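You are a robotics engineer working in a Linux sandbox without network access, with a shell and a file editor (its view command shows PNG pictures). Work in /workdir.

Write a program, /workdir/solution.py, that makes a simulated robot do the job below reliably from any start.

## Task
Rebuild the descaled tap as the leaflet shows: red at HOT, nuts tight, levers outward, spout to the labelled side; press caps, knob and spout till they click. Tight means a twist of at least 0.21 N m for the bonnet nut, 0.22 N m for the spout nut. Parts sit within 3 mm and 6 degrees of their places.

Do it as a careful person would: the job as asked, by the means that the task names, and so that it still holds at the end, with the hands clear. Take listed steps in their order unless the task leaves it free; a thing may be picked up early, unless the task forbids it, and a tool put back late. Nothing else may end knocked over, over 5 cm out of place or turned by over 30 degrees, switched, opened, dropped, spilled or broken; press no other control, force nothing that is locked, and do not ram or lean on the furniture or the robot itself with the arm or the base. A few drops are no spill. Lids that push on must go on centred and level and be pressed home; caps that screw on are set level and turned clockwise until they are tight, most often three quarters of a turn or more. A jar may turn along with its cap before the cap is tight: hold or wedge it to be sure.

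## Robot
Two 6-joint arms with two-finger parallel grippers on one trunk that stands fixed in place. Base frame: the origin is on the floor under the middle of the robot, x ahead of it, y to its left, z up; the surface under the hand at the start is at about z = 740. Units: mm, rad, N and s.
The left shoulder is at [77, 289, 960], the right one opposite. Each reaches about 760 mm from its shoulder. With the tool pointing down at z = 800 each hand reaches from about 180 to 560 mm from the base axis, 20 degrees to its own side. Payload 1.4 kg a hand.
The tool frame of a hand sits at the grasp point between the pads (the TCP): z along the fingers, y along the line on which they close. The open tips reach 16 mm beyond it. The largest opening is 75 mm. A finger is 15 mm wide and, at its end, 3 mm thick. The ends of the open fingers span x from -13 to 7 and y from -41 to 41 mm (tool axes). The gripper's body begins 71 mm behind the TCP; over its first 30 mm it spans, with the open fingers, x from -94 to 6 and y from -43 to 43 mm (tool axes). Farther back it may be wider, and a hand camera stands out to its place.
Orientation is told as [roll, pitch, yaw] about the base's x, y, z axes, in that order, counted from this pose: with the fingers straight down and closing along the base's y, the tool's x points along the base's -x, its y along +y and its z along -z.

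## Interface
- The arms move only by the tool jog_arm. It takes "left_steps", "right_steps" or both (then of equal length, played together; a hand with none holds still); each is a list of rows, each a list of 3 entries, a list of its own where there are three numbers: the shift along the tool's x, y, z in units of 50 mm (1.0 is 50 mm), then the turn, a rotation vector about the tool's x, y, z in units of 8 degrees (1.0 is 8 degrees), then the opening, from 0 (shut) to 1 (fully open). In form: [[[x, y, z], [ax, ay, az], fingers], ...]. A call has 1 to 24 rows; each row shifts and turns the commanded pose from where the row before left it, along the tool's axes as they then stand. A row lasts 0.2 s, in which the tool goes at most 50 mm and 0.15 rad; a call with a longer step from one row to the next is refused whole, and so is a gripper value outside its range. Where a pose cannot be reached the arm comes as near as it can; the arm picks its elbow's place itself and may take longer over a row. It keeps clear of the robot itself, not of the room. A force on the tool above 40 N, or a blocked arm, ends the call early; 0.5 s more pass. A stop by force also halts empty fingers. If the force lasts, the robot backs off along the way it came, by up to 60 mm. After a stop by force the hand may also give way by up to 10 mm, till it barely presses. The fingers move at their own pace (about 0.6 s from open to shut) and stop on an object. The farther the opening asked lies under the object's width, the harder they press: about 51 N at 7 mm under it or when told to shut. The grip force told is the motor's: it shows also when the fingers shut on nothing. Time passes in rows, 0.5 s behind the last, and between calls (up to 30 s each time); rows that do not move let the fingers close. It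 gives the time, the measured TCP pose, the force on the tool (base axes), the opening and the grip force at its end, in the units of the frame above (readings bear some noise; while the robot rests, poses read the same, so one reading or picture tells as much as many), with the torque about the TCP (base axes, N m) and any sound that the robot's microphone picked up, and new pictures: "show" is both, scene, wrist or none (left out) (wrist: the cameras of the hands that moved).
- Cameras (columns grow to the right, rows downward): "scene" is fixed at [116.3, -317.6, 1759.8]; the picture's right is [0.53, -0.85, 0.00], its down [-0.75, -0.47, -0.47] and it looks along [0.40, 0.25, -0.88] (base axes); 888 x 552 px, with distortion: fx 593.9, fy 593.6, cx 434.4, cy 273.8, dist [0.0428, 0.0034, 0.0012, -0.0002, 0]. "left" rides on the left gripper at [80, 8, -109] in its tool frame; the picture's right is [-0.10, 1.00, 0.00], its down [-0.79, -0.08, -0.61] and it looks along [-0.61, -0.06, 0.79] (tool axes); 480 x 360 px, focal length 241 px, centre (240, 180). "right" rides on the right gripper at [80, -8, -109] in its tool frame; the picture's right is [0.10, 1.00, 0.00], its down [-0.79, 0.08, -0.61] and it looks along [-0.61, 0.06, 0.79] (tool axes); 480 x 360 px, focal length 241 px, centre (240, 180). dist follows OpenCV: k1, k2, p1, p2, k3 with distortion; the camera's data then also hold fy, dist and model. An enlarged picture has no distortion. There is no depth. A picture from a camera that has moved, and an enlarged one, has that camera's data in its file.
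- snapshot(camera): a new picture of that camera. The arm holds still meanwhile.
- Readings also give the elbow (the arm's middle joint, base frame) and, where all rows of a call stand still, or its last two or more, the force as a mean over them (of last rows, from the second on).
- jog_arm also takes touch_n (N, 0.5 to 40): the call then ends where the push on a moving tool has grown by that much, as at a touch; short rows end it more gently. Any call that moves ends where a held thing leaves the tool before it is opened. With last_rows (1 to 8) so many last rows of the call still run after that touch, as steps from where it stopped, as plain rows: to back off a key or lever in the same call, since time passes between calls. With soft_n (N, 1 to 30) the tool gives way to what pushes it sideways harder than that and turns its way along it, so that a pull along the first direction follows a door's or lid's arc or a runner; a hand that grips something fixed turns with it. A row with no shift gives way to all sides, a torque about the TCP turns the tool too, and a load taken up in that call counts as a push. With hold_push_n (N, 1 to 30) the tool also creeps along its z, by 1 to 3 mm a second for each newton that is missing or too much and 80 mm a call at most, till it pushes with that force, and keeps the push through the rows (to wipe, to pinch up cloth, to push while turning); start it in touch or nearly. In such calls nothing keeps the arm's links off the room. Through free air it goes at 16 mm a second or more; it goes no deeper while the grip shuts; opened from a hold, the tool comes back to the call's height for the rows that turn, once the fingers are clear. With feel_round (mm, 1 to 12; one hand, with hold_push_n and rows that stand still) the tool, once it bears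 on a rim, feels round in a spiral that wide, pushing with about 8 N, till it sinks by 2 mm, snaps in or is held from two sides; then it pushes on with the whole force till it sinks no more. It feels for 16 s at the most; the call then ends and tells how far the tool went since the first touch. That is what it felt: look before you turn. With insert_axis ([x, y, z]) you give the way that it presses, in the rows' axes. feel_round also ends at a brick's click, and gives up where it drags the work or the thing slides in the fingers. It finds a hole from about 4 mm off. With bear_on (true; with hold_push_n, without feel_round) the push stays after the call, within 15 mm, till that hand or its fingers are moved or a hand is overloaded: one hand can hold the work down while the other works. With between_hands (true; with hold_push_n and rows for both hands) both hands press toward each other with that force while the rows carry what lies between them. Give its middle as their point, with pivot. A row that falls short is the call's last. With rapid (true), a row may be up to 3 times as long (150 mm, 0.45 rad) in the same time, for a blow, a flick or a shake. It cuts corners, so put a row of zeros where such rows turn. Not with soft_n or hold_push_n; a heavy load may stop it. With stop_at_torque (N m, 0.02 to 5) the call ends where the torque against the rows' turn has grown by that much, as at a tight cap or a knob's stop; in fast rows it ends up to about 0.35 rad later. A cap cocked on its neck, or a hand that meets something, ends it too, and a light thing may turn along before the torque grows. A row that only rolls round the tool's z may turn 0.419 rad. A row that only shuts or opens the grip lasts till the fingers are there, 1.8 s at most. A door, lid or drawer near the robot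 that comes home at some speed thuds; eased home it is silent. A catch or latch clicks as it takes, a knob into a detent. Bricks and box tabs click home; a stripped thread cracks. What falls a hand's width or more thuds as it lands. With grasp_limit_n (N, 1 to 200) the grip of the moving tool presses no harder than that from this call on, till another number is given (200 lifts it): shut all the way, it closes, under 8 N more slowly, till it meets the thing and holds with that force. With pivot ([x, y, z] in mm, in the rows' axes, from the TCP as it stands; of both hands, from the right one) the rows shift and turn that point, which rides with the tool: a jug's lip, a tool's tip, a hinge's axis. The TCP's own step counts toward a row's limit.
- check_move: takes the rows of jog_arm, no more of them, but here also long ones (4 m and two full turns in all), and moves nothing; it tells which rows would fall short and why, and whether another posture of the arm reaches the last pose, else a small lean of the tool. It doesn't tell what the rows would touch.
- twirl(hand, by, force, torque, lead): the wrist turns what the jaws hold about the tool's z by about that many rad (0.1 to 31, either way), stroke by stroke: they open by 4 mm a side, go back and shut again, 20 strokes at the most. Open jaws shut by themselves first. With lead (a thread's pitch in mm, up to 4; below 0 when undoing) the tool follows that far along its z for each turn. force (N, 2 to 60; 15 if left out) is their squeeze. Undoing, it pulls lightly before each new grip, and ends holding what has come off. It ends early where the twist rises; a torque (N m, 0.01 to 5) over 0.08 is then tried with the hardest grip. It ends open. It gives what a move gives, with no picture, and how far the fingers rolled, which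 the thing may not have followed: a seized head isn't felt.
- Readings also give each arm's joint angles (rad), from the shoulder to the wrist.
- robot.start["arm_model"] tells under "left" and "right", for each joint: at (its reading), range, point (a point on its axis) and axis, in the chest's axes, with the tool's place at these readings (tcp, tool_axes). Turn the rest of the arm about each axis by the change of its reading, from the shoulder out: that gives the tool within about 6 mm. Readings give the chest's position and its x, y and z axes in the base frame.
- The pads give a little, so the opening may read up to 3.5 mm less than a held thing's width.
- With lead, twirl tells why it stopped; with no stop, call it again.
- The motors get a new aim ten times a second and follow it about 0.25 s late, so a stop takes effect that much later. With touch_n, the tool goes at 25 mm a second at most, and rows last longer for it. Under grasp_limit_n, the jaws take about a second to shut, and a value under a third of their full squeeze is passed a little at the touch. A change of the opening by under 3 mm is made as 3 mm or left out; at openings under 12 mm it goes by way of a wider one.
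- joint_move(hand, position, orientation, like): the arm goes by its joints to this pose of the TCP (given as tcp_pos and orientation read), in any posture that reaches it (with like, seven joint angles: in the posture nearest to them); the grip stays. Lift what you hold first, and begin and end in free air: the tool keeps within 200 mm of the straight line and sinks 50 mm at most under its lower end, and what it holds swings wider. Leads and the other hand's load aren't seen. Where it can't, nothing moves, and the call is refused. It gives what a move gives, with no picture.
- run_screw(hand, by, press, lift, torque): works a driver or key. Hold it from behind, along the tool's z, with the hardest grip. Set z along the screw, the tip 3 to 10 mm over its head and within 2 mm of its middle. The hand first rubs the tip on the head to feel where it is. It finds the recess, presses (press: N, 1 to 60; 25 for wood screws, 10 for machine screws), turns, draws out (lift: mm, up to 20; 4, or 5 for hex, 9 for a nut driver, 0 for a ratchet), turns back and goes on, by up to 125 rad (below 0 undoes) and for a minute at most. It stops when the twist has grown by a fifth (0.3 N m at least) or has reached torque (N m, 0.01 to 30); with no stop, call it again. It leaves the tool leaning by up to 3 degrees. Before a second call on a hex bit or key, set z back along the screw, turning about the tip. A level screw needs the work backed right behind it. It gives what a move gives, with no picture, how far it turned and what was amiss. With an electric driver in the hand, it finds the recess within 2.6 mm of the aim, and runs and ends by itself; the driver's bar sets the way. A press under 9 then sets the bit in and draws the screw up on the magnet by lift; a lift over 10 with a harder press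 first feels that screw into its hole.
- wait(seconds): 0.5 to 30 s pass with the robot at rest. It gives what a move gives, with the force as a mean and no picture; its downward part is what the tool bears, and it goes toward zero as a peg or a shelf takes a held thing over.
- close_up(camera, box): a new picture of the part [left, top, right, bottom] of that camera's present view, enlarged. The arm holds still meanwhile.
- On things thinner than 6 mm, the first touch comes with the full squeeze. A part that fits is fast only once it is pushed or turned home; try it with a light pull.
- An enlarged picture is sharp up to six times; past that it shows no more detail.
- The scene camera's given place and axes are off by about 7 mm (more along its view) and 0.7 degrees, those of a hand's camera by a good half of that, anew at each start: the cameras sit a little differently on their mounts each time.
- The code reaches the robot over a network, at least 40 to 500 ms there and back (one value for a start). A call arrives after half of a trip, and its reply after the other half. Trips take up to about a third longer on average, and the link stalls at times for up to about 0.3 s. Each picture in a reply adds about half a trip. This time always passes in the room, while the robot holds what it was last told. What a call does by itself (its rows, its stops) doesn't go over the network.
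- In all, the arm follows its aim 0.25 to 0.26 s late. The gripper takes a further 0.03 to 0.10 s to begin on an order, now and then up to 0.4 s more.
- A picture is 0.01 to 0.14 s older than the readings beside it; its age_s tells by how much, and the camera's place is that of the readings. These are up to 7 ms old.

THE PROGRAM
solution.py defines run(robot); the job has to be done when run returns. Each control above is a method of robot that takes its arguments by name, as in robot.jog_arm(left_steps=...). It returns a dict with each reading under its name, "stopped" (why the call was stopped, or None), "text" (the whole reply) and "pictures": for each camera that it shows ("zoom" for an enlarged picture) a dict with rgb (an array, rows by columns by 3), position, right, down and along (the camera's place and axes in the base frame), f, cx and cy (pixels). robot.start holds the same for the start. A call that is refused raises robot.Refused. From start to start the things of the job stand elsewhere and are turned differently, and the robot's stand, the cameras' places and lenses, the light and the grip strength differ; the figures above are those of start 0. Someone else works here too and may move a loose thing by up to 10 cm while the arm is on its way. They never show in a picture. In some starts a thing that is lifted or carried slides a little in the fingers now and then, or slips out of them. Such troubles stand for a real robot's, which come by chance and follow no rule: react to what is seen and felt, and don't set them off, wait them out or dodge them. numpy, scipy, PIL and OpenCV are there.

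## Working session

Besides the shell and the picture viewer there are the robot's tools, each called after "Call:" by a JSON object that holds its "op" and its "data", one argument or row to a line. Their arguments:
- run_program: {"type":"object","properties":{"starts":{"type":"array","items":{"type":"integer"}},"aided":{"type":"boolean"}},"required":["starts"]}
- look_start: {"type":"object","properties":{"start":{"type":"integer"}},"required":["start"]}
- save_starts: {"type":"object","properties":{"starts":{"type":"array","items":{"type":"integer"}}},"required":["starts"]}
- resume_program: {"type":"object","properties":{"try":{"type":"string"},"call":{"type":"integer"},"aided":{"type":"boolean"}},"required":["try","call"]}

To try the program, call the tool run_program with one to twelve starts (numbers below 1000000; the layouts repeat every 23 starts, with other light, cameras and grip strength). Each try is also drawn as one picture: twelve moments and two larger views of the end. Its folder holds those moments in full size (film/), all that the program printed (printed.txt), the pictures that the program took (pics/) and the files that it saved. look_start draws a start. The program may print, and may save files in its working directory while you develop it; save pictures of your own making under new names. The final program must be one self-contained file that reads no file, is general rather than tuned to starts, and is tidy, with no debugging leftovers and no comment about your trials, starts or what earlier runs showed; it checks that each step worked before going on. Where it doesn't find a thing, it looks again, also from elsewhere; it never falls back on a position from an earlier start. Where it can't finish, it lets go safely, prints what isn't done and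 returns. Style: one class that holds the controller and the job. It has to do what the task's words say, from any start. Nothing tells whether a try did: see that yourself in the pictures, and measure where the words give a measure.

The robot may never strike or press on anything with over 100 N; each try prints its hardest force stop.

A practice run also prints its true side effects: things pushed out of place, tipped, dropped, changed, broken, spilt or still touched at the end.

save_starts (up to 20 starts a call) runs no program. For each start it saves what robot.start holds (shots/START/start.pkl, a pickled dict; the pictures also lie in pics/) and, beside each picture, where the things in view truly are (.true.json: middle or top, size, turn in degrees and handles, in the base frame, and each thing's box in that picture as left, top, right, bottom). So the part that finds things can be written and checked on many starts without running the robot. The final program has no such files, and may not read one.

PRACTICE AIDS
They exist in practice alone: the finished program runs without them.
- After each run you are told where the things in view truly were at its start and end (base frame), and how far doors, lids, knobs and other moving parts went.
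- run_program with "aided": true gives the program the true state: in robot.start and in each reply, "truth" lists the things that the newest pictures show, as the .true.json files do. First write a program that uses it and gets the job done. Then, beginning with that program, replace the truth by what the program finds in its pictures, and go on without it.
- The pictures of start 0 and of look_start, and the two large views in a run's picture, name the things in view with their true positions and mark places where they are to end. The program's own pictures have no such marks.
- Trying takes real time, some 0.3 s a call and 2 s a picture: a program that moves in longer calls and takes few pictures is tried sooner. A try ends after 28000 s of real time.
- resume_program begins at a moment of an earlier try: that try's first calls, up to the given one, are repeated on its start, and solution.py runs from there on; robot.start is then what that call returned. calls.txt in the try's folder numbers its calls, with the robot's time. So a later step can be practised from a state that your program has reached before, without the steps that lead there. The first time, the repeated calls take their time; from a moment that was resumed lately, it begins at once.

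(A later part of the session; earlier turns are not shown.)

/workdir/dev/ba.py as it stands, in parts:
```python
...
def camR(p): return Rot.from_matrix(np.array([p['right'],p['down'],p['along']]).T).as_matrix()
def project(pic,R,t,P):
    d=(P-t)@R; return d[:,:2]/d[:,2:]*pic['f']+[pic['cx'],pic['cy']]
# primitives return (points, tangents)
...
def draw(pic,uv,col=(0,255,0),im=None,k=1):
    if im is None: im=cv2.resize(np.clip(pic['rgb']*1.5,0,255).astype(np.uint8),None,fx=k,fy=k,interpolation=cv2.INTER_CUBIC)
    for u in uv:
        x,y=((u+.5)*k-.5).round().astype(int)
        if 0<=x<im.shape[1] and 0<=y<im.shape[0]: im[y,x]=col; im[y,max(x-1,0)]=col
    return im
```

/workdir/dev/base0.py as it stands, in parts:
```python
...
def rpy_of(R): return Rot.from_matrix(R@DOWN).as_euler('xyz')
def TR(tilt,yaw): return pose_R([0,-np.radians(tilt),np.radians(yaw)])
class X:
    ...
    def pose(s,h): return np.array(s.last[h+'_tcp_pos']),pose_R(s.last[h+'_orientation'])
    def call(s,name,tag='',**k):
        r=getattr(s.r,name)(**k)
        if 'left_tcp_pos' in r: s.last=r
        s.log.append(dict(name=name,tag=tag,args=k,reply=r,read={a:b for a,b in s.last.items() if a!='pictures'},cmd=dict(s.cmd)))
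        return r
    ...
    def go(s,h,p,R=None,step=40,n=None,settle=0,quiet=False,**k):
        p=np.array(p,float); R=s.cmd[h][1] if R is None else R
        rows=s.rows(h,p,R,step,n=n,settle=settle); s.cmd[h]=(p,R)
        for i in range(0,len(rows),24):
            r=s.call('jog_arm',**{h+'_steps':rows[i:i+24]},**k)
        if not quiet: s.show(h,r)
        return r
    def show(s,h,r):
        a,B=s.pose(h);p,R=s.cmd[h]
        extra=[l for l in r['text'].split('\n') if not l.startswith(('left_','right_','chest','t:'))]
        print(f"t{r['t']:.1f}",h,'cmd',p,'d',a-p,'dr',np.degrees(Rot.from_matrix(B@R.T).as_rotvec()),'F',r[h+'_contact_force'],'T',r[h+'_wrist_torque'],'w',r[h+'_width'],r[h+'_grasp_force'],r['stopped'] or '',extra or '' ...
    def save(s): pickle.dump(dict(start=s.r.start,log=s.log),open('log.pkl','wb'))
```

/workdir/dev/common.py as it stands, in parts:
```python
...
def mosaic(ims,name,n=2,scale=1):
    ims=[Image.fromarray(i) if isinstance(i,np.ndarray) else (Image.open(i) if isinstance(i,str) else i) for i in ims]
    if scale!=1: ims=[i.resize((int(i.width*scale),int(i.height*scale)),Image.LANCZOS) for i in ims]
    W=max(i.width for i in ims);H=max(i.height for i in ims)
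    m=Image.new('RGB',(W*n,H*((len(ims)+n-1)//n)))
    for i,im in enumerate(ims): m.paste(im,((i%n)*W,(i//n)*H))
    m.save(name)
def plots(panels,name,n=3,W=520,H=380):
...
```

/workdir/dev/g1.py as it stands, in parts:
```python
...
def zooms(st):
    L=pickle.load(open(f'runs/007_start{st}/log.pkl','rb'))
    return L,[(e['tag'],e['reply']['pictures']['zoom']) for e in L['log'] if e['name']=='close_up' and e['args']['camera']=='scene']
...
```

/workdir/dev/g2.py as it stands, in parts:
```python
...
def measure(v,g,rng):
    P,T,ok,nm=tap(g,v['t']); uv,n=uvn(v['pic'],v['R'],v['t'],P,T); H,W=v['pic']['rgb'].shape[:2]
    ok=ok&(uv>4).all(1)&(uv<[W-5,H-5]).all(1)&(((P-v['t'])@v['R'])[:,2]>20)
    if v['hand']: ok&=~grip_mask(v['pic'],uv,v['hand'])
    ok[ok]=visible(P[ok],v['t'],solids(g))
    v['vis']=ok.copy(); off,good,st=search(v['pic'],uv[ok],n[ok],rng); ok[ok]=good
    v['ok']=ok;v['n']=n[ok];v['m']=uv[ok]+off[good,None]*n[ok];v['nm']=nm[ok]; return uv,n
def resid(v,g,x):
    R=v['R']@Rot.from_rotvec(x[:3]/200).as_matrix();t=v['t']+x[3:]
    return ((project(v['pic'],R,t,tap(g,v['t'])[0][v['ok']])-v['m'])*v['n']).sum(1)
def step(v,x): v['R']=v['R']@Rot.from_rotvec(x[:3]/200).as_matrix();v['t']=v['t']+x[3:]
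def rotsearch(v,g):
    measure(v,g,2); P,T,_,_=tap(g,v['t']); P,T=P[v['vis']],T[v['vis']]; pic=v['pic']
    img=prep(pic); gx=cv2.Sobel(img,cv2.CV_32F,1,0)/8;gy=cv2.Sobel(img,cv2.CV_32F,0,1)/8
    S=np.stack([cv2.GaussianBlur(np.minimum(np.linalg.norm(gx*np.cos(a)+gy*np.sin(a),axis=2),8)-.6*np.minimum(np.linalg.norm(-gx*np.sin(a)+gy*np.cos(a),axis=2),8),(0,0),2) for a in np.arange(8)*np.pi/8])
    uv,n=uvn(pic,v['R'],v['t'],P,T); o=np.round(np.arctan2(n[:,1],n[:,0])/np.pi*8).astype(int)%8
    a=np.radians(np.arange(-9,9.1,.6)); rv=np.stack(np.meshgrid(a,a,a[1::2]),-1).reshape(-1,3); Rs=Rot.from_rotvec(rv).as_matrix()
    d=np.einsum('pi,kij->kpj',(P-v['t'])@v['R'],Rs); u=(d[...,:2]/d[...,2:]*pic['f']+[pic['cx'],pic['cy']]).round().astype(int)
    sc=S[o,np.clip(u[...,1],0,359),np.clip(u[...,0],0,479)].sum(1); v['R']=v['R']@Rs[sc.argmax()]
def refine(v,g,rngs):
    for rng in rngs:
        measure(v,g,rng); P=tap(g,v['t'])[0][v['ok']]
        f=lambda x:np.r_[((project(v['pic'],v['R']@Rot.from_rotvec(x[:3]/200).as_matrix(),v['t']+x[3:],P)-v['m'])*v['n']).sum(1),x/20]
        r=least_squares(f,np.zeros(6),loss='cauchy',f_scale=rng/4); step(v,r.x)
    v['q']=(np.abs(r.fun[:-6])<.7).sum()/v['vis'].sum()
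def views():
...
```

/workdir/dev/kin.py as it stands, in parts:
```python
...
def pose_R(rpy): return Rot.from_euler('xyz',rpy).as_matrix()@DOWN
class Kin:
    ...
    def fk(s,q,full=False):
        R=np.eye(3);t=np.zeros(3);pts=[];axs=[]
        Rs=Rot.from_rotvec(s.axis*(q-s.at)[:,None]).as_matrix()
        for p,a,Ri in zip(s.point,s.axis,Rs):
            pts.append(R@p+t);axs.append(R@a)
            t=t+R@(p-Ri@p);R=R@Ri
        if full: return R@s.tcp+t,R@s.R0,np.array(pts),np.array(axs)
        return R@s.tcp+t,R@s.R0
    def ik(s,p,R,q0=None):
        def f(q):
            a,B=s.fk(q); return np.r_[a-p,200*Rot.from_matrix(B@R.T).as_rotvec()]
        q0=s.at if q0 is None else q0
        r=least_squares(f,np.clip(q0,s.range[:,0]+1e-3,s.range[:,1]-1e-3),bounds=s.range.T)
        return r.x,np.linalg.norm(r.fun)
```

```bash
cd /workdir && sed -i "s/return d\[:,:2\]\/d\[:,2:\]\*pic\['f'\]+\[pic\['cx'\],pic\['cy'\]\]/return d[:,:2]\/d[:,2:]*pic['f']+[pic['cx']-.5,pic['cy']-.5]/" dev/ba.py && grep -n "def project" -A1 dev/ba.py && python3 dev/g1.py >/dev/null && cat > dev/g3.py <<'EOF'
from g2 import *
import sys
V=pickle.load(open('dev/V.pkl','rb'))
cams=pickle.load(open('dev/scenecams.pkl','rb'))
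S=[]
for st in(4,2,7):
    L,Z=zooms(st)
    for i in range(3): S.append(dict(st=st,hand=None,pic=Z[i][1],R=cams[st][0],t=cams[st][1]-[520,-100,740]))
def ba(views,g,names,rng,fix=()):
    # Gauss-Newton with Schur complement; scene views keep their distance
    A=np.eye(len(names))*.02;b=np.zeros(len(names));keep=[];stat={}
    for v in views:
        measure(v,g,rng*(1 if v['hand'] else 2))
        r=resid(v,g,np.zeros(6)); Jp=np.array([(resid(v,g,e*.01)-r)/.01 for e in np.eye(6)]).T
        Jg=np.array([(resid(v,{**g,n:g[n]+.01},np.zeros(6))-r)/.01 for n in names]).T
        w=1/(1+(r/(rng/4))**2)
        if not v['hand']: Jp[:,3:]=0;Jp[:,2]=0
        H=Jp.T*w@Jp+np.eye(6)*1e-3; C=Jp.T*w@Jg; gp=Jp.T*w@r; Hi=np.linalg.inv(H)
        A+=Jg.T*w@Jg-C.T@Hi@C; b+=Jg.T*w@r-C.T@Hi@gp; keep.append((Hi,C,gp))
        for n in set(v['nm']): stat.setdefault(str(n),[]).extend(np.abs(r[v['nm']==n]) if v['hand'] else [])
    d=-np.linalg.solve(A,b)
    for v,(Hi,C,gp) in zip(views,keep): step(v,-Hi@(gp+C@d))
    for n,x in zip(names,d): g[n]=round(g[n]+x,3)
    return {n:round(float(np.median(s)),2) for n,s in stat.items() if len(s)}
g=dict(G); names=[n for n in g if n not in('ox','oy','yaw','csz','br')]
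W=sorted(V,key=lambda v:-v['q']*v['vis'].sum())[:50]
for rng in(6,6,5,5,4,4,3,3,2,2,2,2):
    s=ba(S+W,g,names,rng)
print(s);print({k:float(x) for k,x in g.items()})
for v in S: print(np.degrees(Rot.from_matrix(cams[v['st']][0].T@v['R']).as_rotvec())*19)
pickle.dump(g,open('dev/g.pkl','wb'))
ims=[]
for v in (S[1],S[3]): uv,n=measure(v,g,3); ims.append(draw(v['pic'],uv[v['vis']]))
for v in W[:2]: uv,n=measure(v,g,3); ims.append(draw(v['pic'],uv[v['vis']],k=2)[:549,:888])
mosaic(ims,'m1.png',2)
EOF
time python3 dev/g3.py
```

```text
6:def project(pic,R,t,P):
7-    d=(P-t)@R; return d[:,:2]/d[:,2:]*pic['f']+[pic['cx']-.5,pic['cy']-.5]
{'cbore': 0.25, 'cside': 0.34, 'gtop': 0.24, 'posttop': 0.19, 'label': 0.34, 'gin': 0.3, 'postside': 0.16, 'ctop': 0.88, 'board': 0.18, 'bore': 0.22, 'dot': 0.25}
{'bx': 57.983, 'by': 130.216, 'bz': 29.365, 'br': 1.5, 'pz': 49.571, 'dx': -32.075, 'dy': 60.951, 'dr': 4.238, 'ly0': 56.313, 'ly1': 96.118, 'lz0': 9.054, 'lz1': 19.066, 'py': 76.168, 'ptz': 80.04, 'pr': 12.866, 'pin': 8.728, 'pinz': 78.513, 'cz': 76.897, 'cr': 8.942, 'cin': 5.105, 'cinz': 78.551, 'csz': 63.0, 'gx': 32.775, 'gz': 67.56, 'gr': 6.813, 'gin': 3.107, 'ox': 520.0, 'oy': -100.0, 'yaw': 0.0}
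[-0.41  0.33 -0.  ]
[-0.33  0.34 -0.  ]
[-0.32  0.25 -0.  ]
[-1.14  0.2   0.  ]
[-1.2   0.29  0.  ]
[-1.27  0.43  0.  ]
[-0.71 -0.3  -0.  ]
[-0.73 -0.28 -0.  ]
[-0.88 -0.26 -0.  ]
real	0m33.426s
user	0m32.793s
sys	0m0.427s
```

View /workdir/m1.png

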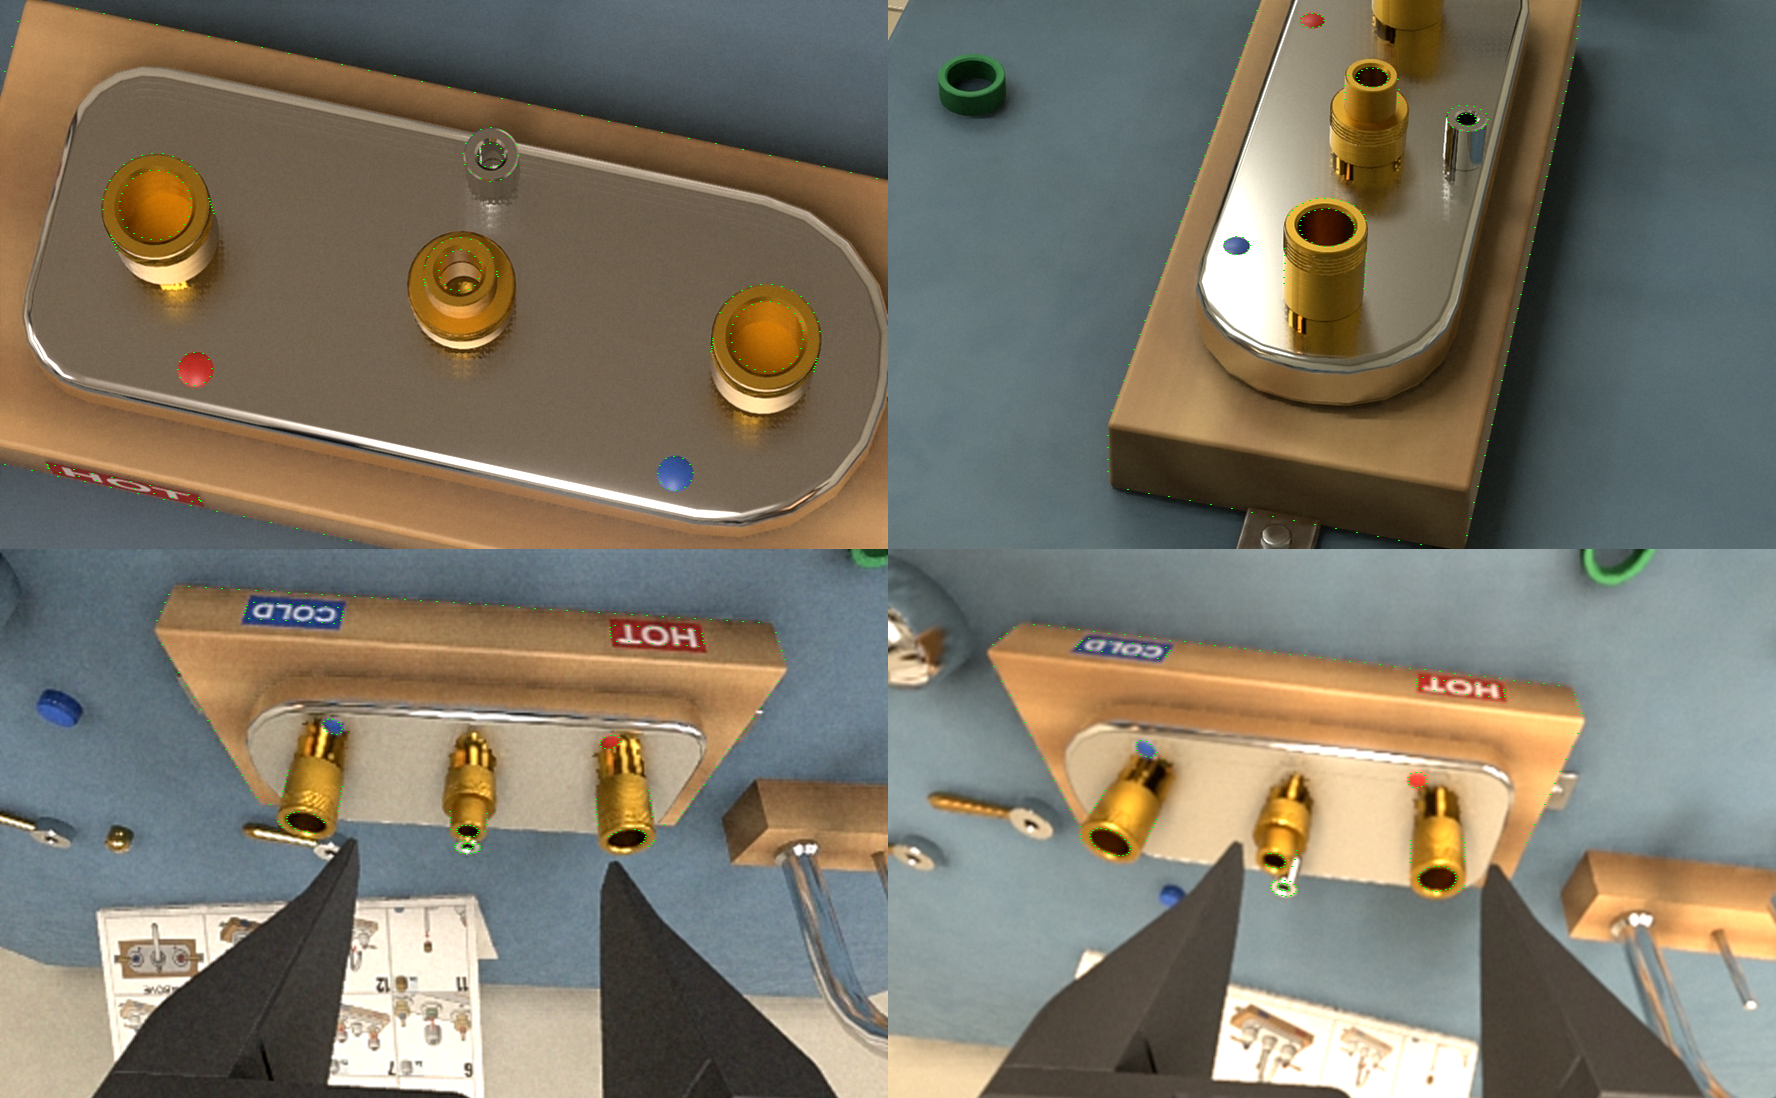

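```bash
cd /workdir && cat > dev/g4.py <<'EOF'
exec(open('dev/g3.py').read().split("g=dict(G)")[0])
g=dict(G); g.update(bx=58,by=130,bz=30,pz=50,dx=-32,dy=61,dr=4.25,ly0=56,ly1=96,lz0=7,lz1=23,py=76,ptz=80,pr=13,pin=8.8,pinz=78.6,cz=80,cr=9,cin=5.2,cinz=78.6,gx=33,gz=68,gr=6.8,gin=3.2,csz=66)
names=[n for n in g if n not in('ox','oy','yaw','csz','py')]
W=sorted(V,key=lambda v:-v['q']*v['vis'].sum())[:60]
for v in S+W: refine(v,g,[3,3,2]) if v['hand'] else None
for rng in(2,2,2,1.5,1.5,1.5,1.5):
    s=ba(S+W,g,names,rng)
print(s);print({k:round(float(x),2) for k,x in g.items()})
pickle.dump(g,open('dev/g.pkl','wb'))
V=views()
for v in V:
    rotsearch(v,g); refine(v,g,[12,12,8,8,6,4,3,2,2,1.5])
print(np.array([v['q'] for v in V]).reshape(-1,30))
for v in V: v['pic'].pop('img')
pickle.dump(V,open('dev/V2.pkl','wb'))
EOF
time python3 dev/g4.py
cat > dev/k1.py <<'EOF'
from ba import *
from kin import *
V=pickle.load(open('dev/V2.pkl','rb'))
for st in(4,2,7):
  s=pickle.load(open(f'shots/{st}/start.pkl','rb'))
  for h in('right','left'):
    K=Kin(s,h); W=[v for v in V if v['st']==st and v['hand']==h and v['q']>.75 and v['ok'].sum()>130]
    dp=np.array([v['t']+[520,-100,740]-v['pic']['position'] for v in W]); dr=np.degrees([Rot.from_matrix(v['R']@camR(v['pic']).T).as_rotvec() for v in W])
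    print(st,h,len(W),'dp',dp.mean(0),dp.std(0),'dr',dr.mean(0),dr.std(0))
    for v in W:
        r=v['read'];v['p']=np.array(r[h+'_tcp_pos']);v['Rt']=pose_R(r[h+'_orientation']); v['qq'],_=K.ik(v['p'],v['Rt'],np.array(r[h+'_joint angles'])[[0,1,3,4,5,6]])
        v['qc'],_=K.ik(*v['cmd'],v['qq'])
    cR=W[0]['Rt'].T@camR(W[0]['pic']);cp=W[0]['Rt'].T@(W[0]['pic']['position']-W[0]['p'])
    def res(x):
        out=[]
        for v in W:
            p,R=K.fk(v['qq']+x[:6]/1000); c=p+R@(cp+x[6:9]); C=R@cR@Rot.from_rotvec(x[9:12]/1000).as_matrix()
            tc=v['t']+[520,-100,740]+v['R']@[0,0,135]
            out.append(np.r_[c+C@[0,0,135]-tc,Rot.from_matrix(C@v['R'].T).as_rotvec()*180/np.pi*2])
        return np.array(out)
    r=least_squares(lambda x:np.r_[res(x).ravel(),x/np.r_[[30]*6,[3]*3,[5]*3]],np.zeros(12)); e=res(r.x)
    print('   ',r.x,'rms',e.std(0)*[1,1,1,.5,.5,.5])
EOF
python3 dev/k1.py
```

```text
{'postside': 0.15, 'cside': 0.24, 'dot': 0.21, 'bore': 0.21, 'gin': 0.25, 'gtop': 0.23, 'board': 0.15, 'label': 0.24, 'cbore': 0.22, 'posttop': 0.18, 'ctop': 0.22}
{'bx': 58.03, 'by': 130.07, 'bz': 30.58, 'br': 2.79, 'pz': 50.14, 'dx': -31.99, 'dy': 60.84, 'dr': 4.17, 'ly0': 56.11, 'ly1': 95.88, 'lz0': 9.7, 'lz1': 23.74, 'py': 76.0, 'ptz': 80.46, 'pr': 12.82, 'pin': 8.7, 'pinz': 78.92, 'cz': 80.18, 'cr': 8.66, 'cin': 5.04, 'cinz': 78.93, 'csz': 66.0, 'gx': 32.91, 'gz': 67.93, 'gr': 6.74, 'gin': 2.92, 'ox': 520.0, 'oy': -100.0, 'yaw': 0.0}
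[[0.58 0.92 0.91 0.89 0.89 0.86 0.96 0.95 0.83 0.84 0.93 0.92 0.89 0.94 0.66 0.91 0.74 0.92 0.63 0.86 0.85 0.6  0.65 0.94 0.77 0.64 0.75 0.91 0.87 0.9 ]
 [0.98 0.91 0.9  0.93 0.92 0.95 0.9  0.93 0.98 0.91 0.94 0.9  0.98 0.88 0.9  0.97 0.93 0.94 0.93 0.94 0.91 0.95 0.93 0.8  0.96 0.94 1.   0.92 0.94 0.96]
 [0.95 0.9  0.9  0.88 0.84 0.86 0.93 0.98 0.81 0.85 0.94 0.9  0.91 0.84 0.67 0.91 0.76 0.86 0.94 0.91 0.87 0.64 0.59 0.92 0.71 0.91 0.8  0.9  0.86 0.87]
 [0.91 0.84 0.85 0.91 0.82 0.88 0.86 0.89 0.92 0.83 0.92 0.86 0.93 0.78 0.84 0.93 0.87 0.9  0.91 0.93 0.88 0.93 0.93 0.79 0.9  0.9  0.94 0.83 0.93 0.91]
 [0.92 0.91 0.85 0.84 0.84 0.83 0.93 0.92 0.81 0.91 0.94 0.88 0.88 0.87 0.8  0.9  0.74 0.83 0.61 0.84 0.85 0.67 0.56 0.88 0.75 0.88 0.8  0.94 0.85 0.91]
 [0.94 0.85 0.92 0.92 0.88 0.93 0.88 0.75 0.97 0.83 0.93 0.82 0.91 0.82 0.86 0.95 0.92 0.95 0.89 0.95 0.83 0.92 0.9  0.79 0.92 0.93 0.95 0.95 0.92 0.91]]
4 right 22 dp [ 4.9  -6.07  0.45] [1.44 2.17 1.37] dr [ 0.01  3.78 -1.34] [0.47 0.44 0.27]
    [-24.12  28.71 -27.63  49.61 -22.74   7.87  -4.34   0.08  -0.46   9.04   0.84   1.02] rms [0.92 2.08 1.7  0.23 0.43 0.15]
4 left 29 dp [ 2.12  7.94 -5.79] [1.37 1.23 1.45] dr [0.96 3.09 1.85] [0.27 0.39 0.36]
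    [-18.82  14.1   -0.56  35.91 -10.45  22.24  -2.09   3.23   3.     1.56   0.73  -1.68] rms [0.96 1.   1.31 0.16 0.24 0.22]
2 right 25 dp [ 3.87 -9.5  -0.25] [3.41 1.79 1.43] dr [-2.51  0.84  2.89] [0.69 0.75 0.25]
    [ -5.77  13.8  -15.58  21.88   1.59 -65.03  -0.86  -0.61   0.18   3.8   -7.18  -7.56] rms [1.07 1.6  1.17 0.23 0.53 0.15]
2 left 29 dp [-1.69  5.79 -1.38] [1.02 0.99 1.07] dr [-0.08  0.21  0.5 ] [0.12 0.15 0.22]
    [-2.84 -2.91 13.72 -2.72 -2.57  5.35  1.83  2.89 -2.2  -4.51  3.86  1.59] rms [0.97 0.99 0.89 0.16 0.14 0.2 ]
7 right 25 dp [ 0.34 -3.34  1.17] [1.12 1.67 1.36] dr [-0.96  2.09  0.4 ] [0.45 0.33 0.17]
    [ -9.68  19.47 -18.22  31.64  -6.96 -15.34  -0.87   1.81  -2.09   5.    -1.    -2.08] rms [0.78 1.49 1.17 0.23 0.36 0.17]
7 left 29 dp [ 8.48 10.69  0.38] [1.39 2.35 2.33] dr [ 2.76  2.68 -0.8 ] [0.46 0.19 0.3 ]
    [-21.97  25.11 -19.65  57.13 -15.11 -34.01  -7.17   1.7   -0.93   4.59  -0.02   0.23] rms [1.14 1.1  2.15 0.3  0.21 0.31]
real	2m7.114s
user	1m54.689s
sys	0m10.450s
```

```bash
cd /workdir && cat > dev/k2.py <<'EOF'
from ba import *
from kin import *
V=pickle.load(open('dev/V2.pkl','rb'))
panels=[]
ALL=[]
for st in(4,2,7):
  s=pickle.load(open(f'shots/{st}/start.pkl','rb'))
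  for h in('right','left'):
    K=Kin(s,h); W=[v for v in V if v['st']==st and v['hand']==h]
    prev=None
    for v in W:
        r=v['read'];v['p']=np.array(r[h+'_tcp_pos']);v['Rt']=pose_R(r[h+'_orientation']); v['qq'],_=K.ik(v['p'],v['Rt'],np.array(r[h+'_joint angles'])[[0,1,3,4,5,6]])
        v['qc'],_=K.ik(*v['cmd'],v['qq']); v['dq']=v['qq']-prev if prev is not None else np.zeros(6); prev=v['qq']
    W=[v for v in W if v['q']>.75 and v['ok'].sum()>130]
    cR=W[0]['Rt'].T@camR(W[0]['pic']);cp=W[0]['Rt'].T@(W[0]['pic']['position']-W[0]['p'])
    def res(x,feat):
        out=[]
        for v in W:
            p,R=K.fk(v['qq']+(x[:6]+x[12:18]*feat(v))/1000); c=p+R@(cp+x[6:9]); C=R@cR@Rot.from_rotvec(x[9:12]/1000).as_matrix()
            tc=v['t']+[520,-100,740]+v['R']@[0,0,135]
            out.append(np.r_[c+C@[0,0,135]-tc,Rot.from_matrix(C@v['R'].T).as_rotvec()*180/np.pi*3])
        return np.array(out)
    for nm,feat in(('dir',lambda v:np.clip(v['dq']/.01,-1,1)),('lag',lambda v:(v['qc']-v['qq'])/np.array([9,35,13,25,19,17])*1000),('q',lambda v:v['qq']-W[0]['qq'])):
        r=least_squares(lambda x:np.r_[res(x,feat).ravel()*2,x/np.r_[[30]*6,[3]*3,[5]*3,[30]*6]],np.zeros(18)); e=res(r.x,feat)
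        print(st,h,nm,r.x[:6].round(0),r.x[12:].round(1),'rms',e.std(0)*[1,1,1,1/3,1/3,1/3])
EOF
python3 dev/k2.py
```

```text
4 right dir [-22.  45. -42.  59. -16.  11.] [-3.5 -1.9  1.5  0.6 -3.7 -2.2] rms [0.81 1.6  1.43 0.15 0.34 0.1 ]
4 right lag [-22.  43. -44.  62. -18.  10.] [-4.6 -1.8  1.  -0.9 -3.  -2.2] rms [0.74 1.92 1.43 0.16 0.33 0.1 ]
4 right q [-25.  51. -60.  64. -18.   7.] [-29.3 -12.4  15.5   4.9   3.1  -5.6] rms [0.85 1.04 0.83 0.22 0.27 0.24]
4 left dir [-17.  21. -12.  42.  -4.  24.] [-2.2 -0.9  1.1 -1.  -4.1 -1.7] rms [0.84 0.86 0.87 0.14 0.18 0.17]
4 left lag [-16.  19.  -8.  37.  -0.  24.] [-4.3 -3.  -0.9 -2.  -3.1 -2.1] rms [0.64 0.69 0.77 0.14 0.18 0.15]
4 left q [-15.  16.  -9.  46.   0.  25.] [-8.9  2.3  8.6 -2.7 -7.5 -4.4] rms [1.   0.95 0.95 0.18 0.16 0.21]
2 right dir [ -4.  25. -31.  34.   2. -63.] [-3.2 -1.4  1.2 -1.6 -3.1 -2.2] rms [0.9  1.09 0.88 0.17 0.45 0.1 ]
2 right lag [ -5.  24. -29.  33.   0. -64.] [-5.3 -1.9 -0.  -2.5 -2.4 -2.3] rms [0.86 1.32 0.94 0.18 0.46 0.09]
2 right q [-10.  34. -46.  43.   1. -65.] [-24.7  -0.9  16.3  -0.8  -4.5  -4.9] rms [0.67 0.94 0.71 0.2  0.41 0.21]
2 left dir [-2.  3.  6. -0.  0.  6.] [-2.  -1.1 -0.4 -0.9 -3.9 -1.8] rms [0.87 0.81 0.77 0.12 0.13 0.14]
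2 left lag [-1.  2.  7. -4.  1.  6.] [-5.8 -2.  -0.8 -1.1 -2.9 -2.7] rms [0.62 0.45 0.67 0.11 0.12 0.11]
2 left q [-2. -5. 12.  7.  2.  6.] [ -1.7   1.4  -1.5  -6.6 -11.6   0.6] rms [0.96 0.99 0.9  0.13 0.14 0.18]
7 right dir [ -9.  29. -29.  38.  -5. -14.] [-2.9 -1.6  0.4 -0.8 -4.2 -2.7] rms [0.75 1.09 0.93 0.17 0.34 0.11]
7 right lag [-10.  31. -31.  40.  -5. -14.] [-5.4 -1.3  0.4 -1.5 -3.1 -2.8] rms [0.67 1.25 0.94 0.17 0.32 0.11]
7 right q [-14.  34. -38.  44.  -7. -16.] [-20.6  -8.7   7.8  -3.2  -5.8  -4.5] rms [0.67 0.87 0.75 0.23 0.3  0.22]
7 left dir [-21.  36. -33.  64. -11. -34.] [-2.6 -1.5  1.8 -0.1 -4.9 -2.8] rms [0.94 1.01 1.52 0.31 0.19 0.25]
7 left lag [-20.  32. -28.  58.  -8. -33.] [-5.3 -3.6 -0.5 -1.3 -2.5 -3.1] rms [0.81 0.86 1.52 0.32 0.18 0.23]
7 left q [-19.  36. -30.  57.  -8. -31.] [-15.1   0.4  18.3  10.    0.   -9.5] rms [1.18 0.97 1.41 0.33 0.18 0.31]
```

```bash
cd /workdir && cat dev/base0.py dev/kin.py > dev/base1.py; cat >> dev/base1.py <<'EOF'
def run(robot):
    x=X(robot)
    try: main(x)
    finally: x.save()
def path(x,h,K,qs,**k):
    rows=[]
    for q in qs:
        p,R=K.fk(q); rows+=x.rows(h,p,R,n=1); x.cmd[h]=(p,R)
    return x.call('jog_arm',**{h+'_steps':rows},**k)
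def getq(x,h,K):
    qj=np.array(x.last[h+'_joint angles'])[[0,1,3,4,5,6]]; p,R=x.pose(h)
    def f(q):
        a,B=K.fk(q); return np.r_[(a-p)/0.1,Rot.from_matrix(B@R.T).as_rotvec()/0.0005,(q-qj)/0.002]
    return least_squares(f,qj).x
def jm(x,h,p,R):
    p=np.array(p,float)
    r=x.call('joint_move',hand=h,position=p.tolist(),orientation=rpy_of(R).tolist()); x.cmd[h]=(p,R); return r
EOF
cp dev/base1.py solution.py; cat >> solution.py <<'EOF'
def main(x):
    h='right'; K=Kin(x.r.start,h)
    x.go('left',[260,400,990],TR(0,0))
    p=np.array([510,-110,870.]);R=TR(25,20)
    jm(x,h,p,R); x.call('wait',seconds=2)
    q0,e=K.ik(p,R)
    D=np.array([9,35,13,25,19,17])/1000
    for j in range(5):
        for sg in(1,-1):
            q=getq(x,h,K); jm(x,h,*K.fk(q))
            for d in np.arange(0,45,1.5):
                qq=q.copy(); qq[j]+=sg*(D[j]*.6+d/1000)
                path(x,h,K,[qq],tag=('ramp',j,sg,qq)); x.log[-1]['q1']=getq(x,h,K)
    for j in range(5):
        q=getq(x,h,K); jm(x,h,*K.fk(q))
        for a in (0,4,8,12,16,22):
            for sg in (1,1,1,-1,-1,-1):
                q=getq(x,h,K); qq=q.copy(); qq[j]+=sg*(D[j]+a/1000)
                path(x,h,K,[qq,qq,q],tag=('pulse',j,sg*a,q))
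                x.log[-1]['q1']=getq(x,h,K)
    x.show(h,x.call('wait',seconds=4)); jm(x,h,*x.cmd[h]); x.show(h,x.call('wait',seconds=4))
EOF

```

```text
(no output)
```

Call:
{"op": "run_program", "data": {
  "starts": [4]
}}

```text
start 4: the program ran to its end; ended at 572 s after 501 calls; force stops 0; side effects: none; picture: runs/008_start4/film.png
truly, at the start (base frame, mm): trim ring middle [406.0, -224.0, 744.0], turned -99.0 degrees; trim ring middle [378.0, -322.0, 744.0], turned -89.0 degrees; trim ring middle [421.0, -468.0, 744.0], turned -68.0 degrees; seat washer middle [407.0, 106.0, 745.0], turned -110.0 degrees; red cartridge middle [585.0, 220.0, 791.0], turned -90.0 degrees; valve bell middle [456.0, -318.0, 761.0], turned -94.0 degrees; tap lever middle [654.0, -234.0, 746.0], turned -107.0 degrees; seat washer middle [395.0, 159.0, 745.0], turned -57.0 degrees; blue cartridge middle [585.0, 275.0, 791.0], turned -90.0 degrees; valve bell middle [466.0, -394.0, 761.0], turned -99.0 degrees; tap lever middle [647.0, -447.0, 746.0], turned -127.0 degrees; spout seal middle [421.0, 46.0, 745.0], turned -59.0 degrees; lift rod middle [585.0, 165.0, 785.0], turned -90.0 degrees; bonnet nut middle [490.0, 169.0, 747.0], turned -106.0 degrees; red index cap middle [553.0, -404.0, 746.0], turned -92.0 degrees; bonnet nut middle [437.0, 271.0, 747.0], turned -120.0 degrees
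truly, at the end (base frame, mm): trim ring middle [406.0, -224.0, 744.0], turned -99.0 degrees; trim ring middle [378.0, -322.0, 744.0], turned -89.0 degrees; trim ring middle [421.0, -468.0, 744.0], turned -68.0 degrees; seat washer middle [407.0, 106.0, 745.0], turned -110.0 degrees; red cartridge middle [585.0, 220.0, 791.0], turned -90.0 degrees; valve bell middle [456.0, -318.0, 761.0], turned -94.0 degrees; tap lever middle [654.0, -234.0, 746.0], turned -107.0 degrees; seat washer middle [395.0, 159.0, 745.0], turned -57.0 degrees; blue cartridge middle [585.0, 275.0, 791.0], turned -90.0 degrees; valve bell middle [466.0, -394.0, 761.0], turned -99.0 degrees; tap lever middle [647.0, -447.0, 746.0], turned -127.0 degrees; spout seal middle [421.0, 46.0, 745.0], turned -59.0 degrees; lift rod middle [585.0, 165.0, 785.0], turned -90.0 degrees; bonnet nut middle [490.0, 169.0, 747.0], turned -106.0 degrees; red index cap middle [553.0, -404.0, 746.0], turned -92.0 degrees; bonnet nut middle [437.0, 271.0, 747.0], turned -120.0 degrees
t2.1 left cmd [260. 400. 990.] d [-1.  -3.1  0.1] dr [0.79 0.59 2.29] F [-2.0, -1.2, -1.0] T [0.03, 0.0, 0.04] w 75.1 0.0  ["left joints allow a turn about the tool's z of: [1.745, -2.618]"]
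t566.5 right cmd [ 479.99 -121.8   822.1 ] d [-0.59  1.6   0.2 ] dr [0.52 0.19 0.16] F [0.0, -0.3, 0.2] T [-0.01, 0.0, -0.05] w 75.1 0.0  
t572.2 right cmd [ 479.99 -121.8   822.1 ] d [-0.49  1.4   0.2 ] dr [0.52 0.19 0.04] F [-1.2, 0.2, -0.4] T [0.0, 0.0, -0.02] w 75.1 0.1
```

```bash
cd /workdir && cat > dev/t2.py <<'EOF'
from common import *; from kin import *
np.set_printoptions(precision=1,suppress=True,linewidth=200)
L=pickle.load(open('runs/008_start4/log.pkl','rb'))
P=[]
for j in range(5):
    S=[]
    for sg in(1,-1):
        E=[e for e in L['log'] if e['tag']!='' and e['tag'][:3]==('ramp',j,sg)]
        qc=np.array([e['tag'][3][j] for e in E]);q=np.array([e['q1'][j] for e in E])
        S.append((sg*(qc-q[0])*1000,sg*(q-q[0])*1000))
    P.append((f'j{j}',S))
    E=[e for e in L['log'] if e['tag']!='' and e['tag'][:2]==('pulse',j)]
    d=np.array([e['q1']-e['tag'][3] for e in E])*1000
    print('j',j); print(np.c_[[0,4,8,12,16,22],d[:,j].reshape(6,6),np.abs(np.delete(d,j,1)).max(1).reshape(6,6).max(1)])
plots(P,'m.png')
print(np.array([e['read']['right_tcp_pos'] for e in L['log']])[::30].T)
EOF
python3 dev/t2.py
```

```text
j 0
[[  0.    0.2   0.3  -0.4   0.2   1.    0.1   0.9]
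 [  4.   -1.    0.4   0.5   1.2   0.9   0.2   1.1]
 [  8.    2.4   3.3   2.2  -3.8  -0.5  -1.3   2. ]
 [ 12.    5.4   5.3   4.5  -8.1  -6.3  -2.    2.2]
 [ 16.    9.2   6.7   5.5 -11.9  -9.8  -9.4   2. ]
 [ 22.    8.3   7.8   9.6  -6.9 -11.3 -11.5   1.8]]
j 1
[[  0.    4.3   5.6   8.2  -0.4   0.5  -0.3   1.6]
 [  4.    5.    5.2   0.7   0.3  -0.2   0.2   2.8]
 [  8.   12.5   8.7   7.5  -1.8  -0.4  -2.1   2. ]
 [ 12.   17.7   8.8   4.4  -0.1  -0.4  -0.1   2.7]
 [ 16.    7.8   2.3   7.2  -6.6 -14.9 -10.6   3.3]
 [ 22.   18.3  12.2   6.1 -11.   -5.8   0.1   3.2]]
j 2
[[  0.    8.5  -0.8   0.2   1.  -12.3   0.9   2.6]
 [  4.    1.3  -1.8  -0.1  -0.3   1.5  -0.1   2.6]
 [  8.    6.1  10.6  10.4  -1.3 -12.1  -8.2   2.6]
 [ 12.    9.9  18.1  -0.7   0.2  -0.2   0.3   1.9]
 [ 16.    0.2  -0.6   1.9 -11.7  -3.9   1.5   2.8]
 [ 22.   14.4  -1.5   2.3 -12.7 -16.5 -10.9   2.7]]
j 3
[[  0.    2.1   2.8   0.9  -3.8  -4.4  -2.4   1.2]
 [  4.    6.2  10.   10.3  -3.3 -10.5  -1.9   1.8]
 [  8.    3.3   2.3   2.7  -9.2  -3.4  -8.2   2.2]
 [ 12.   19.1   6.7  12.8 -10.5  -9.7  -8.8   2.9]
 [ 16.   11.2  12.8  12.   -4.   -5.4  -9.5   1.9]
 [ 22.   26.3  22.9  20.2 -12.9 -15.5  -9.    5.8]]
j 4
[[  0.    0.2  -0.2  -0.1   0.4  -0.3  -0.1   2.3]
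 [  4.    0.2   0.    0.   -0.4   0.5  -0.1   1.8]
 [  8.    5.1   3.8   5.3  -7.4  -4.8  -5.2   2.3]
 [ 12.    7.4   4.3   5.4  -5.5  -5.9  -6.    7.1]
 [ 16.   10.1  11.1  11.8  -6.  -12.3 -11.6   2.3]
 [ 22.   12.   11.9   7.4 -12.3 -14.2 -12.    2.1]]
[[ 309.3  493.8  499.2  497.4  498.5  490.   494.5  493.1  494.6  500.9  500.6  498.5  498.1  486.   478.3  485.   482.4]
 [-145.2  -97.5 -110.  -113.6 -113.  -115.8 -113.4 -113.8 -113.6 -114.4 -114.4 -108.6 -117.8 -119.4 -122.1 -118.5 -120.9]
 [ 994.   866.6  866.6  852.6  858.1  854.   858.7  862.4  862.   863.8  863.5  863.6  849.2  818.7  812.1  822.3  823.8]]
```

View /workdir/m.png

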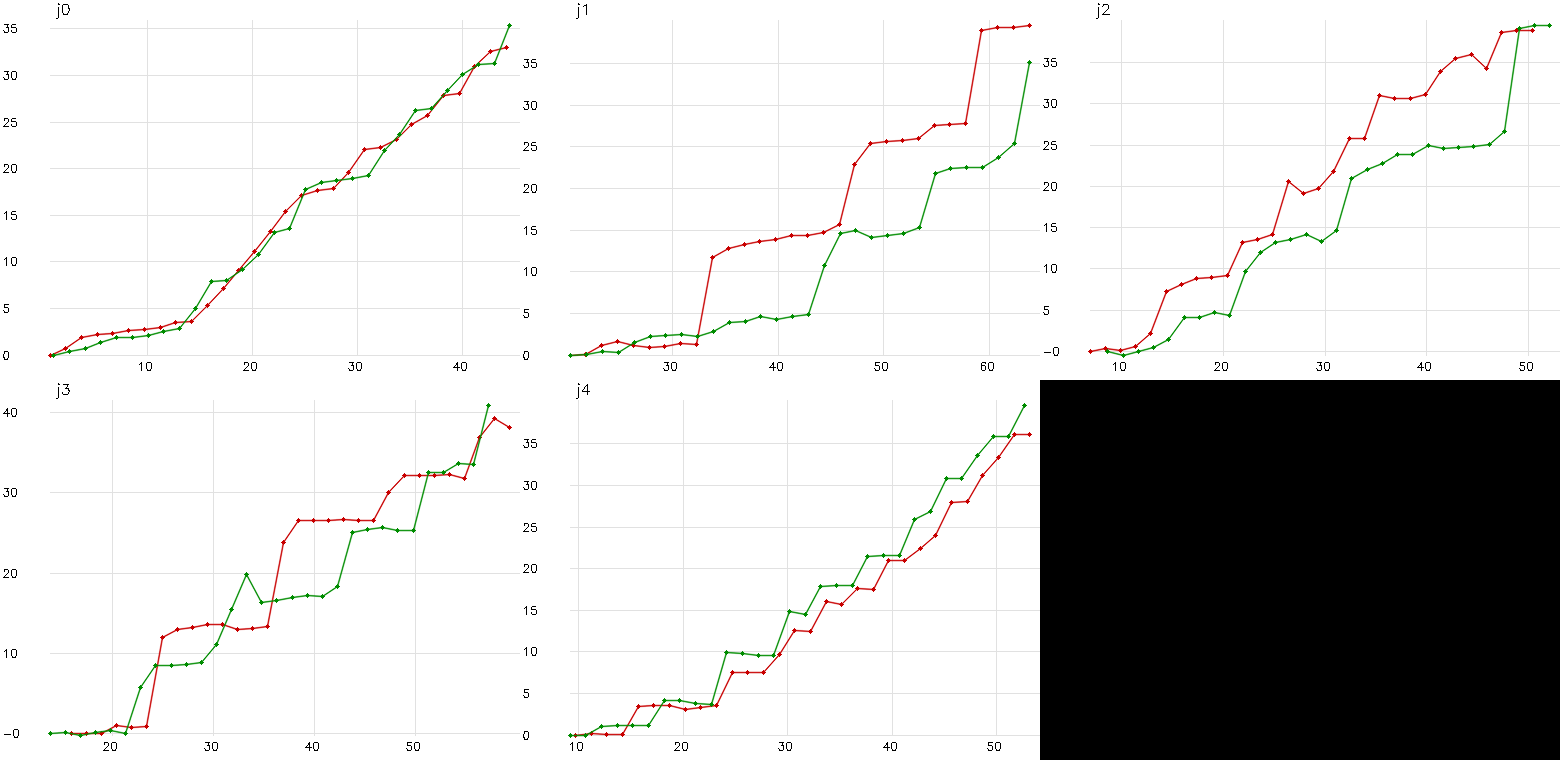

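```bash
cd /workdir && cat > dev/t3.py <<'EOF'
from common import *; from kin import *
np.set_printoptions(precision=3,suppress=True,linewidth=200)
k=[0,1,3,4,5,6]
for run,h in(('004_start4','right'),('007_start2','right'),('007_start2','left'),('007_start7','right'),('007_start7','left'),('007_start4','left'),('007_start4','right')):
    L=pickle.load(open(f'runs/{run}/log.pkl','rb')); K=Kin(L['start'],h); X=[];Y=[];DQ=[];prev=None
    for e in L['log']:
        if e['name']!='jog_arm' or e['tag'] in('','fingers') or h+'_steps' not in e['args']: continue
        r=e['reply'];q=np.array(r[h+'_joint angles'])[k]; qc,_=K.ik(*e['cmd'][h],q)
        p,R,pts,ax=K.fk(q,True); J=np.r_[np.cross(ax,p-pts).T/1000,ax.T]
        X.append(qc-q);Y.append(J.T@np.r_[r[h+'_contact_force'],r[h+'_wrist_torque']]);DQ.append(q-prev if prev is not None else q*0);prev=q
    X=np.array(X);Y=np.array(Y);DQ=np.array(DQ)
    f=np.array([np.polyfit(X[:,j],Y[:,j],1) for j in range(6)])
    print(run,h,'kp',-f[:,0].round(1),'off',f[:,1],'res',np.array([np.std(Y[:,j]-np.polyval(f[j],X[:,j])) for j in range(6)]))
    print('    D+',np.array([X[DQ[:,j]>.02,j].mean() for j in range(6)])*1000//1,np.array([X[DQ[:,j]>.02,j].std() for j in range(6)])*1000//1,'D-',np.array([X[DQ[:,j]<-.02,j].mean() for j in range(6)])*1000//1,np.array([X[DQ[:,j]<-.02,j].std() for j in range(6)])*1000//1)
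EOF
python3 dev/t3.py 2>/dev/null
```

```text
004_start4 right kp [25.6  3.4 39.8  4.   1.7  2.3] off [ 0.006  0.016  0.127  0.111  0.009 -0.004] res [0.239 0.354 0.492 0.392 0.091 0.032]
    D+ [nan nan nan nan nan nan] [nan nan nan nan nan nan] D- [nan nan nan nan nan nan] [nan nan nan nan nan nan]
007_start2 right kp [ 19.6 -19.5  65.3 -38.1   0.7   6.1] off [-0.012  0.233 -0.491  0.104  0.001 -0.017] res [0.2   0.296 0.468 0.903 0.081 0.097]
    D+ [ 3. 32. 12. 27. 14. 11.] [2. 5. 4. 4. 2. 2.] D- [ -5. -34. -33. -17. -16. -15.] [ 2.  2.  8. 12.  2.  1.]
007_start2 left kp [  9.4 -13.2  69.5 -27.8   1.9   2.9] off [-0.01   0.248 -0.24   0.043  0.013 -0.011] res [0.327 0.433 0.286 0.841 0.114 0.057]
    D+ [ 4. 28. 13. 26. 18. 12.] [3. 4. 4. 4. 2. 2.] D- [ -2. -35. -25. -25. -15. -12.] [2. 4. 5. 6. 2. 2.]
007_start7 right kp [ 39.3 -11.6  60.8 -32.4  -0.5   4.6] off [-0.012  0.202 -0.359  0.033  0.015 -0.017] res [0.214 0.316 0.505 0.844 0.089 0.088]
    D+ [ 4. 31. 10. 24. 19. 14.] [2. 5. 5. 6. 2. 2.] D- [ -5. -34. -26. -19. -22. -19.] [ 2.  4.  9. 10.  2.  2.]
007_start7 left kp [ 15.3 -17.   73.7 -35.4   0.2   3.2] off [-0.022  0.256  0.036  0.141  0.012 -0.005] res [0.333 0.404 0.534 0.839 0.113 0.059]
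    D+ [ 3. 26. 13. 15. 22. 15.] [3. 3. 5. 5. 2. 2.] D- [ -2. -34. -17. -18. -20. -17.] [1. 4. 7. 7. 2. 1.]
007_start4 left kp [  8.2 -16.2  53.8 -30.7   2.6   2. ] off [-0.001  0.288  0.235  0.16   0.004  0.001] res [0.31  0.466 0.644 0.761 0.121 0.056]
    D+ [ 4. 25. 23. 21. 17. 14.] [4. 7. 6. 8. 2. 2.] D- [ -2. -37. -18. -28. -14. -15.] [ 2.  5. 13.  7.  2.  2.]
007_start4 right kp [ 29.2 -14.4  53.5 -34.3  -0.4   5.1] off [ 0.053  0.267 -0.318  0.108 -0.016 -0.012] res [0.268 0.339 0.876 0.888 0.101 0.099]
    D+ [ 4. 31.  6. 24. 16. 10.] [2. 8. 8. 8. 2. 2.] D- [ -5. -33. -27. -17. -18. -15.] [ 2.  5. 15. 13.  3.  2.]
```

```bash
cd /workdir && cat > dev/t3.py <<'EOF'
from common import *; from kin import *
np.set_printoptions(precision=3,suppress=True,linewidth=200)
k=[0,1,3,4,5,6]
D=[]
for run,h in(('004_start4','right'),('003_start4','right')):
    L=pickle.load(open(f'runs/{run}/log.pkl','rb')); K=Kin(L['start'],h)
    for e in L['log']:
        if e['name']!='jog_arm' or e['tag'] in('','fingers') or h+'_steps' not in e['args']: continue
        r=e['reply'];q=np.array(r[h+'_joint angles'])[k]; qc,_=K.ik(*e['cmd'][h],q)
        p,R,pts,ax=K.fk(q,True); J=np.r_[np.cross(ax,p-pts).T/1000,ax.T]
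        D.append((qc-q,J,np.r_[r[h+'_contact_force'],r[h+'_wrist_torque']]))
X=np.array([d[0] for d in D]);W=np.array([d[2] for d in D]);J=D[0][1]
M=np.linalg.lstsq(np.c_[X,np.ones(len(X))],W,rcond=None)[0]
print(M.T);print((W-np.c_[X,np.ones(len(X))]@M).std(0))
print(J.T@M[:6].T); print(J)
EOF
python3 dev/t3.py 2>/dev/null
```

```text
[[ -2.198 -73.364  78.882  -3.007   6.943  45.092   0.343]
 [-58.93  -27.109  34.052  -3.508   1.451  14.324   0.107]
 [-14.55   18.424  46.527 -11.303   0.002  11.296  -0.053]
 [ -0.375  -0.097  -0.525   0.992   1.624  -0.872   0.007]
 [ -0.85   -0.105  -0.286  -2.52    0.836   0.303  -0.006]
 [ -0.588  -0.131   0.014   0.174   0.744   2.061   0.004]]
[1.112 0.644 0.594 0.023 0.026 0.021]
[[-26.281   1.749   0.166  -0.811   0.072  -0.13 ]
 [  7.873  -3.071 -27.587   2.806  -0.366  -7.905]
 [ 10.975  16.399 -38.516   1.912  -1.84  -16.123]
 [  6.222  17.46  -23.103  -1.081  -1.527 -11.202]
 [  9.709  -0.438   0.555   0.332  -1.736   0.563]
 [ -2.13    0.031  -0.007  -0.224   0.007  -2.251]]
[[-0.189 -0.065 -0.259 -0.218  0.065 -0.015]
 [ 0.443 -0.028 -0.112 -0.094 -0.153  0.041]
 [ 0.    -0.462 -0.305 -0.057  0.002 -0.   ]
 [ 0.    -0.396 -0.396 -0.396 -0.84   0.38 ]
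 [ 0.     0.918  0.918  0.918 -0.363  0.136]
 [ 1.     0.    -0.    -0.    -0.403 -0.915]]
```

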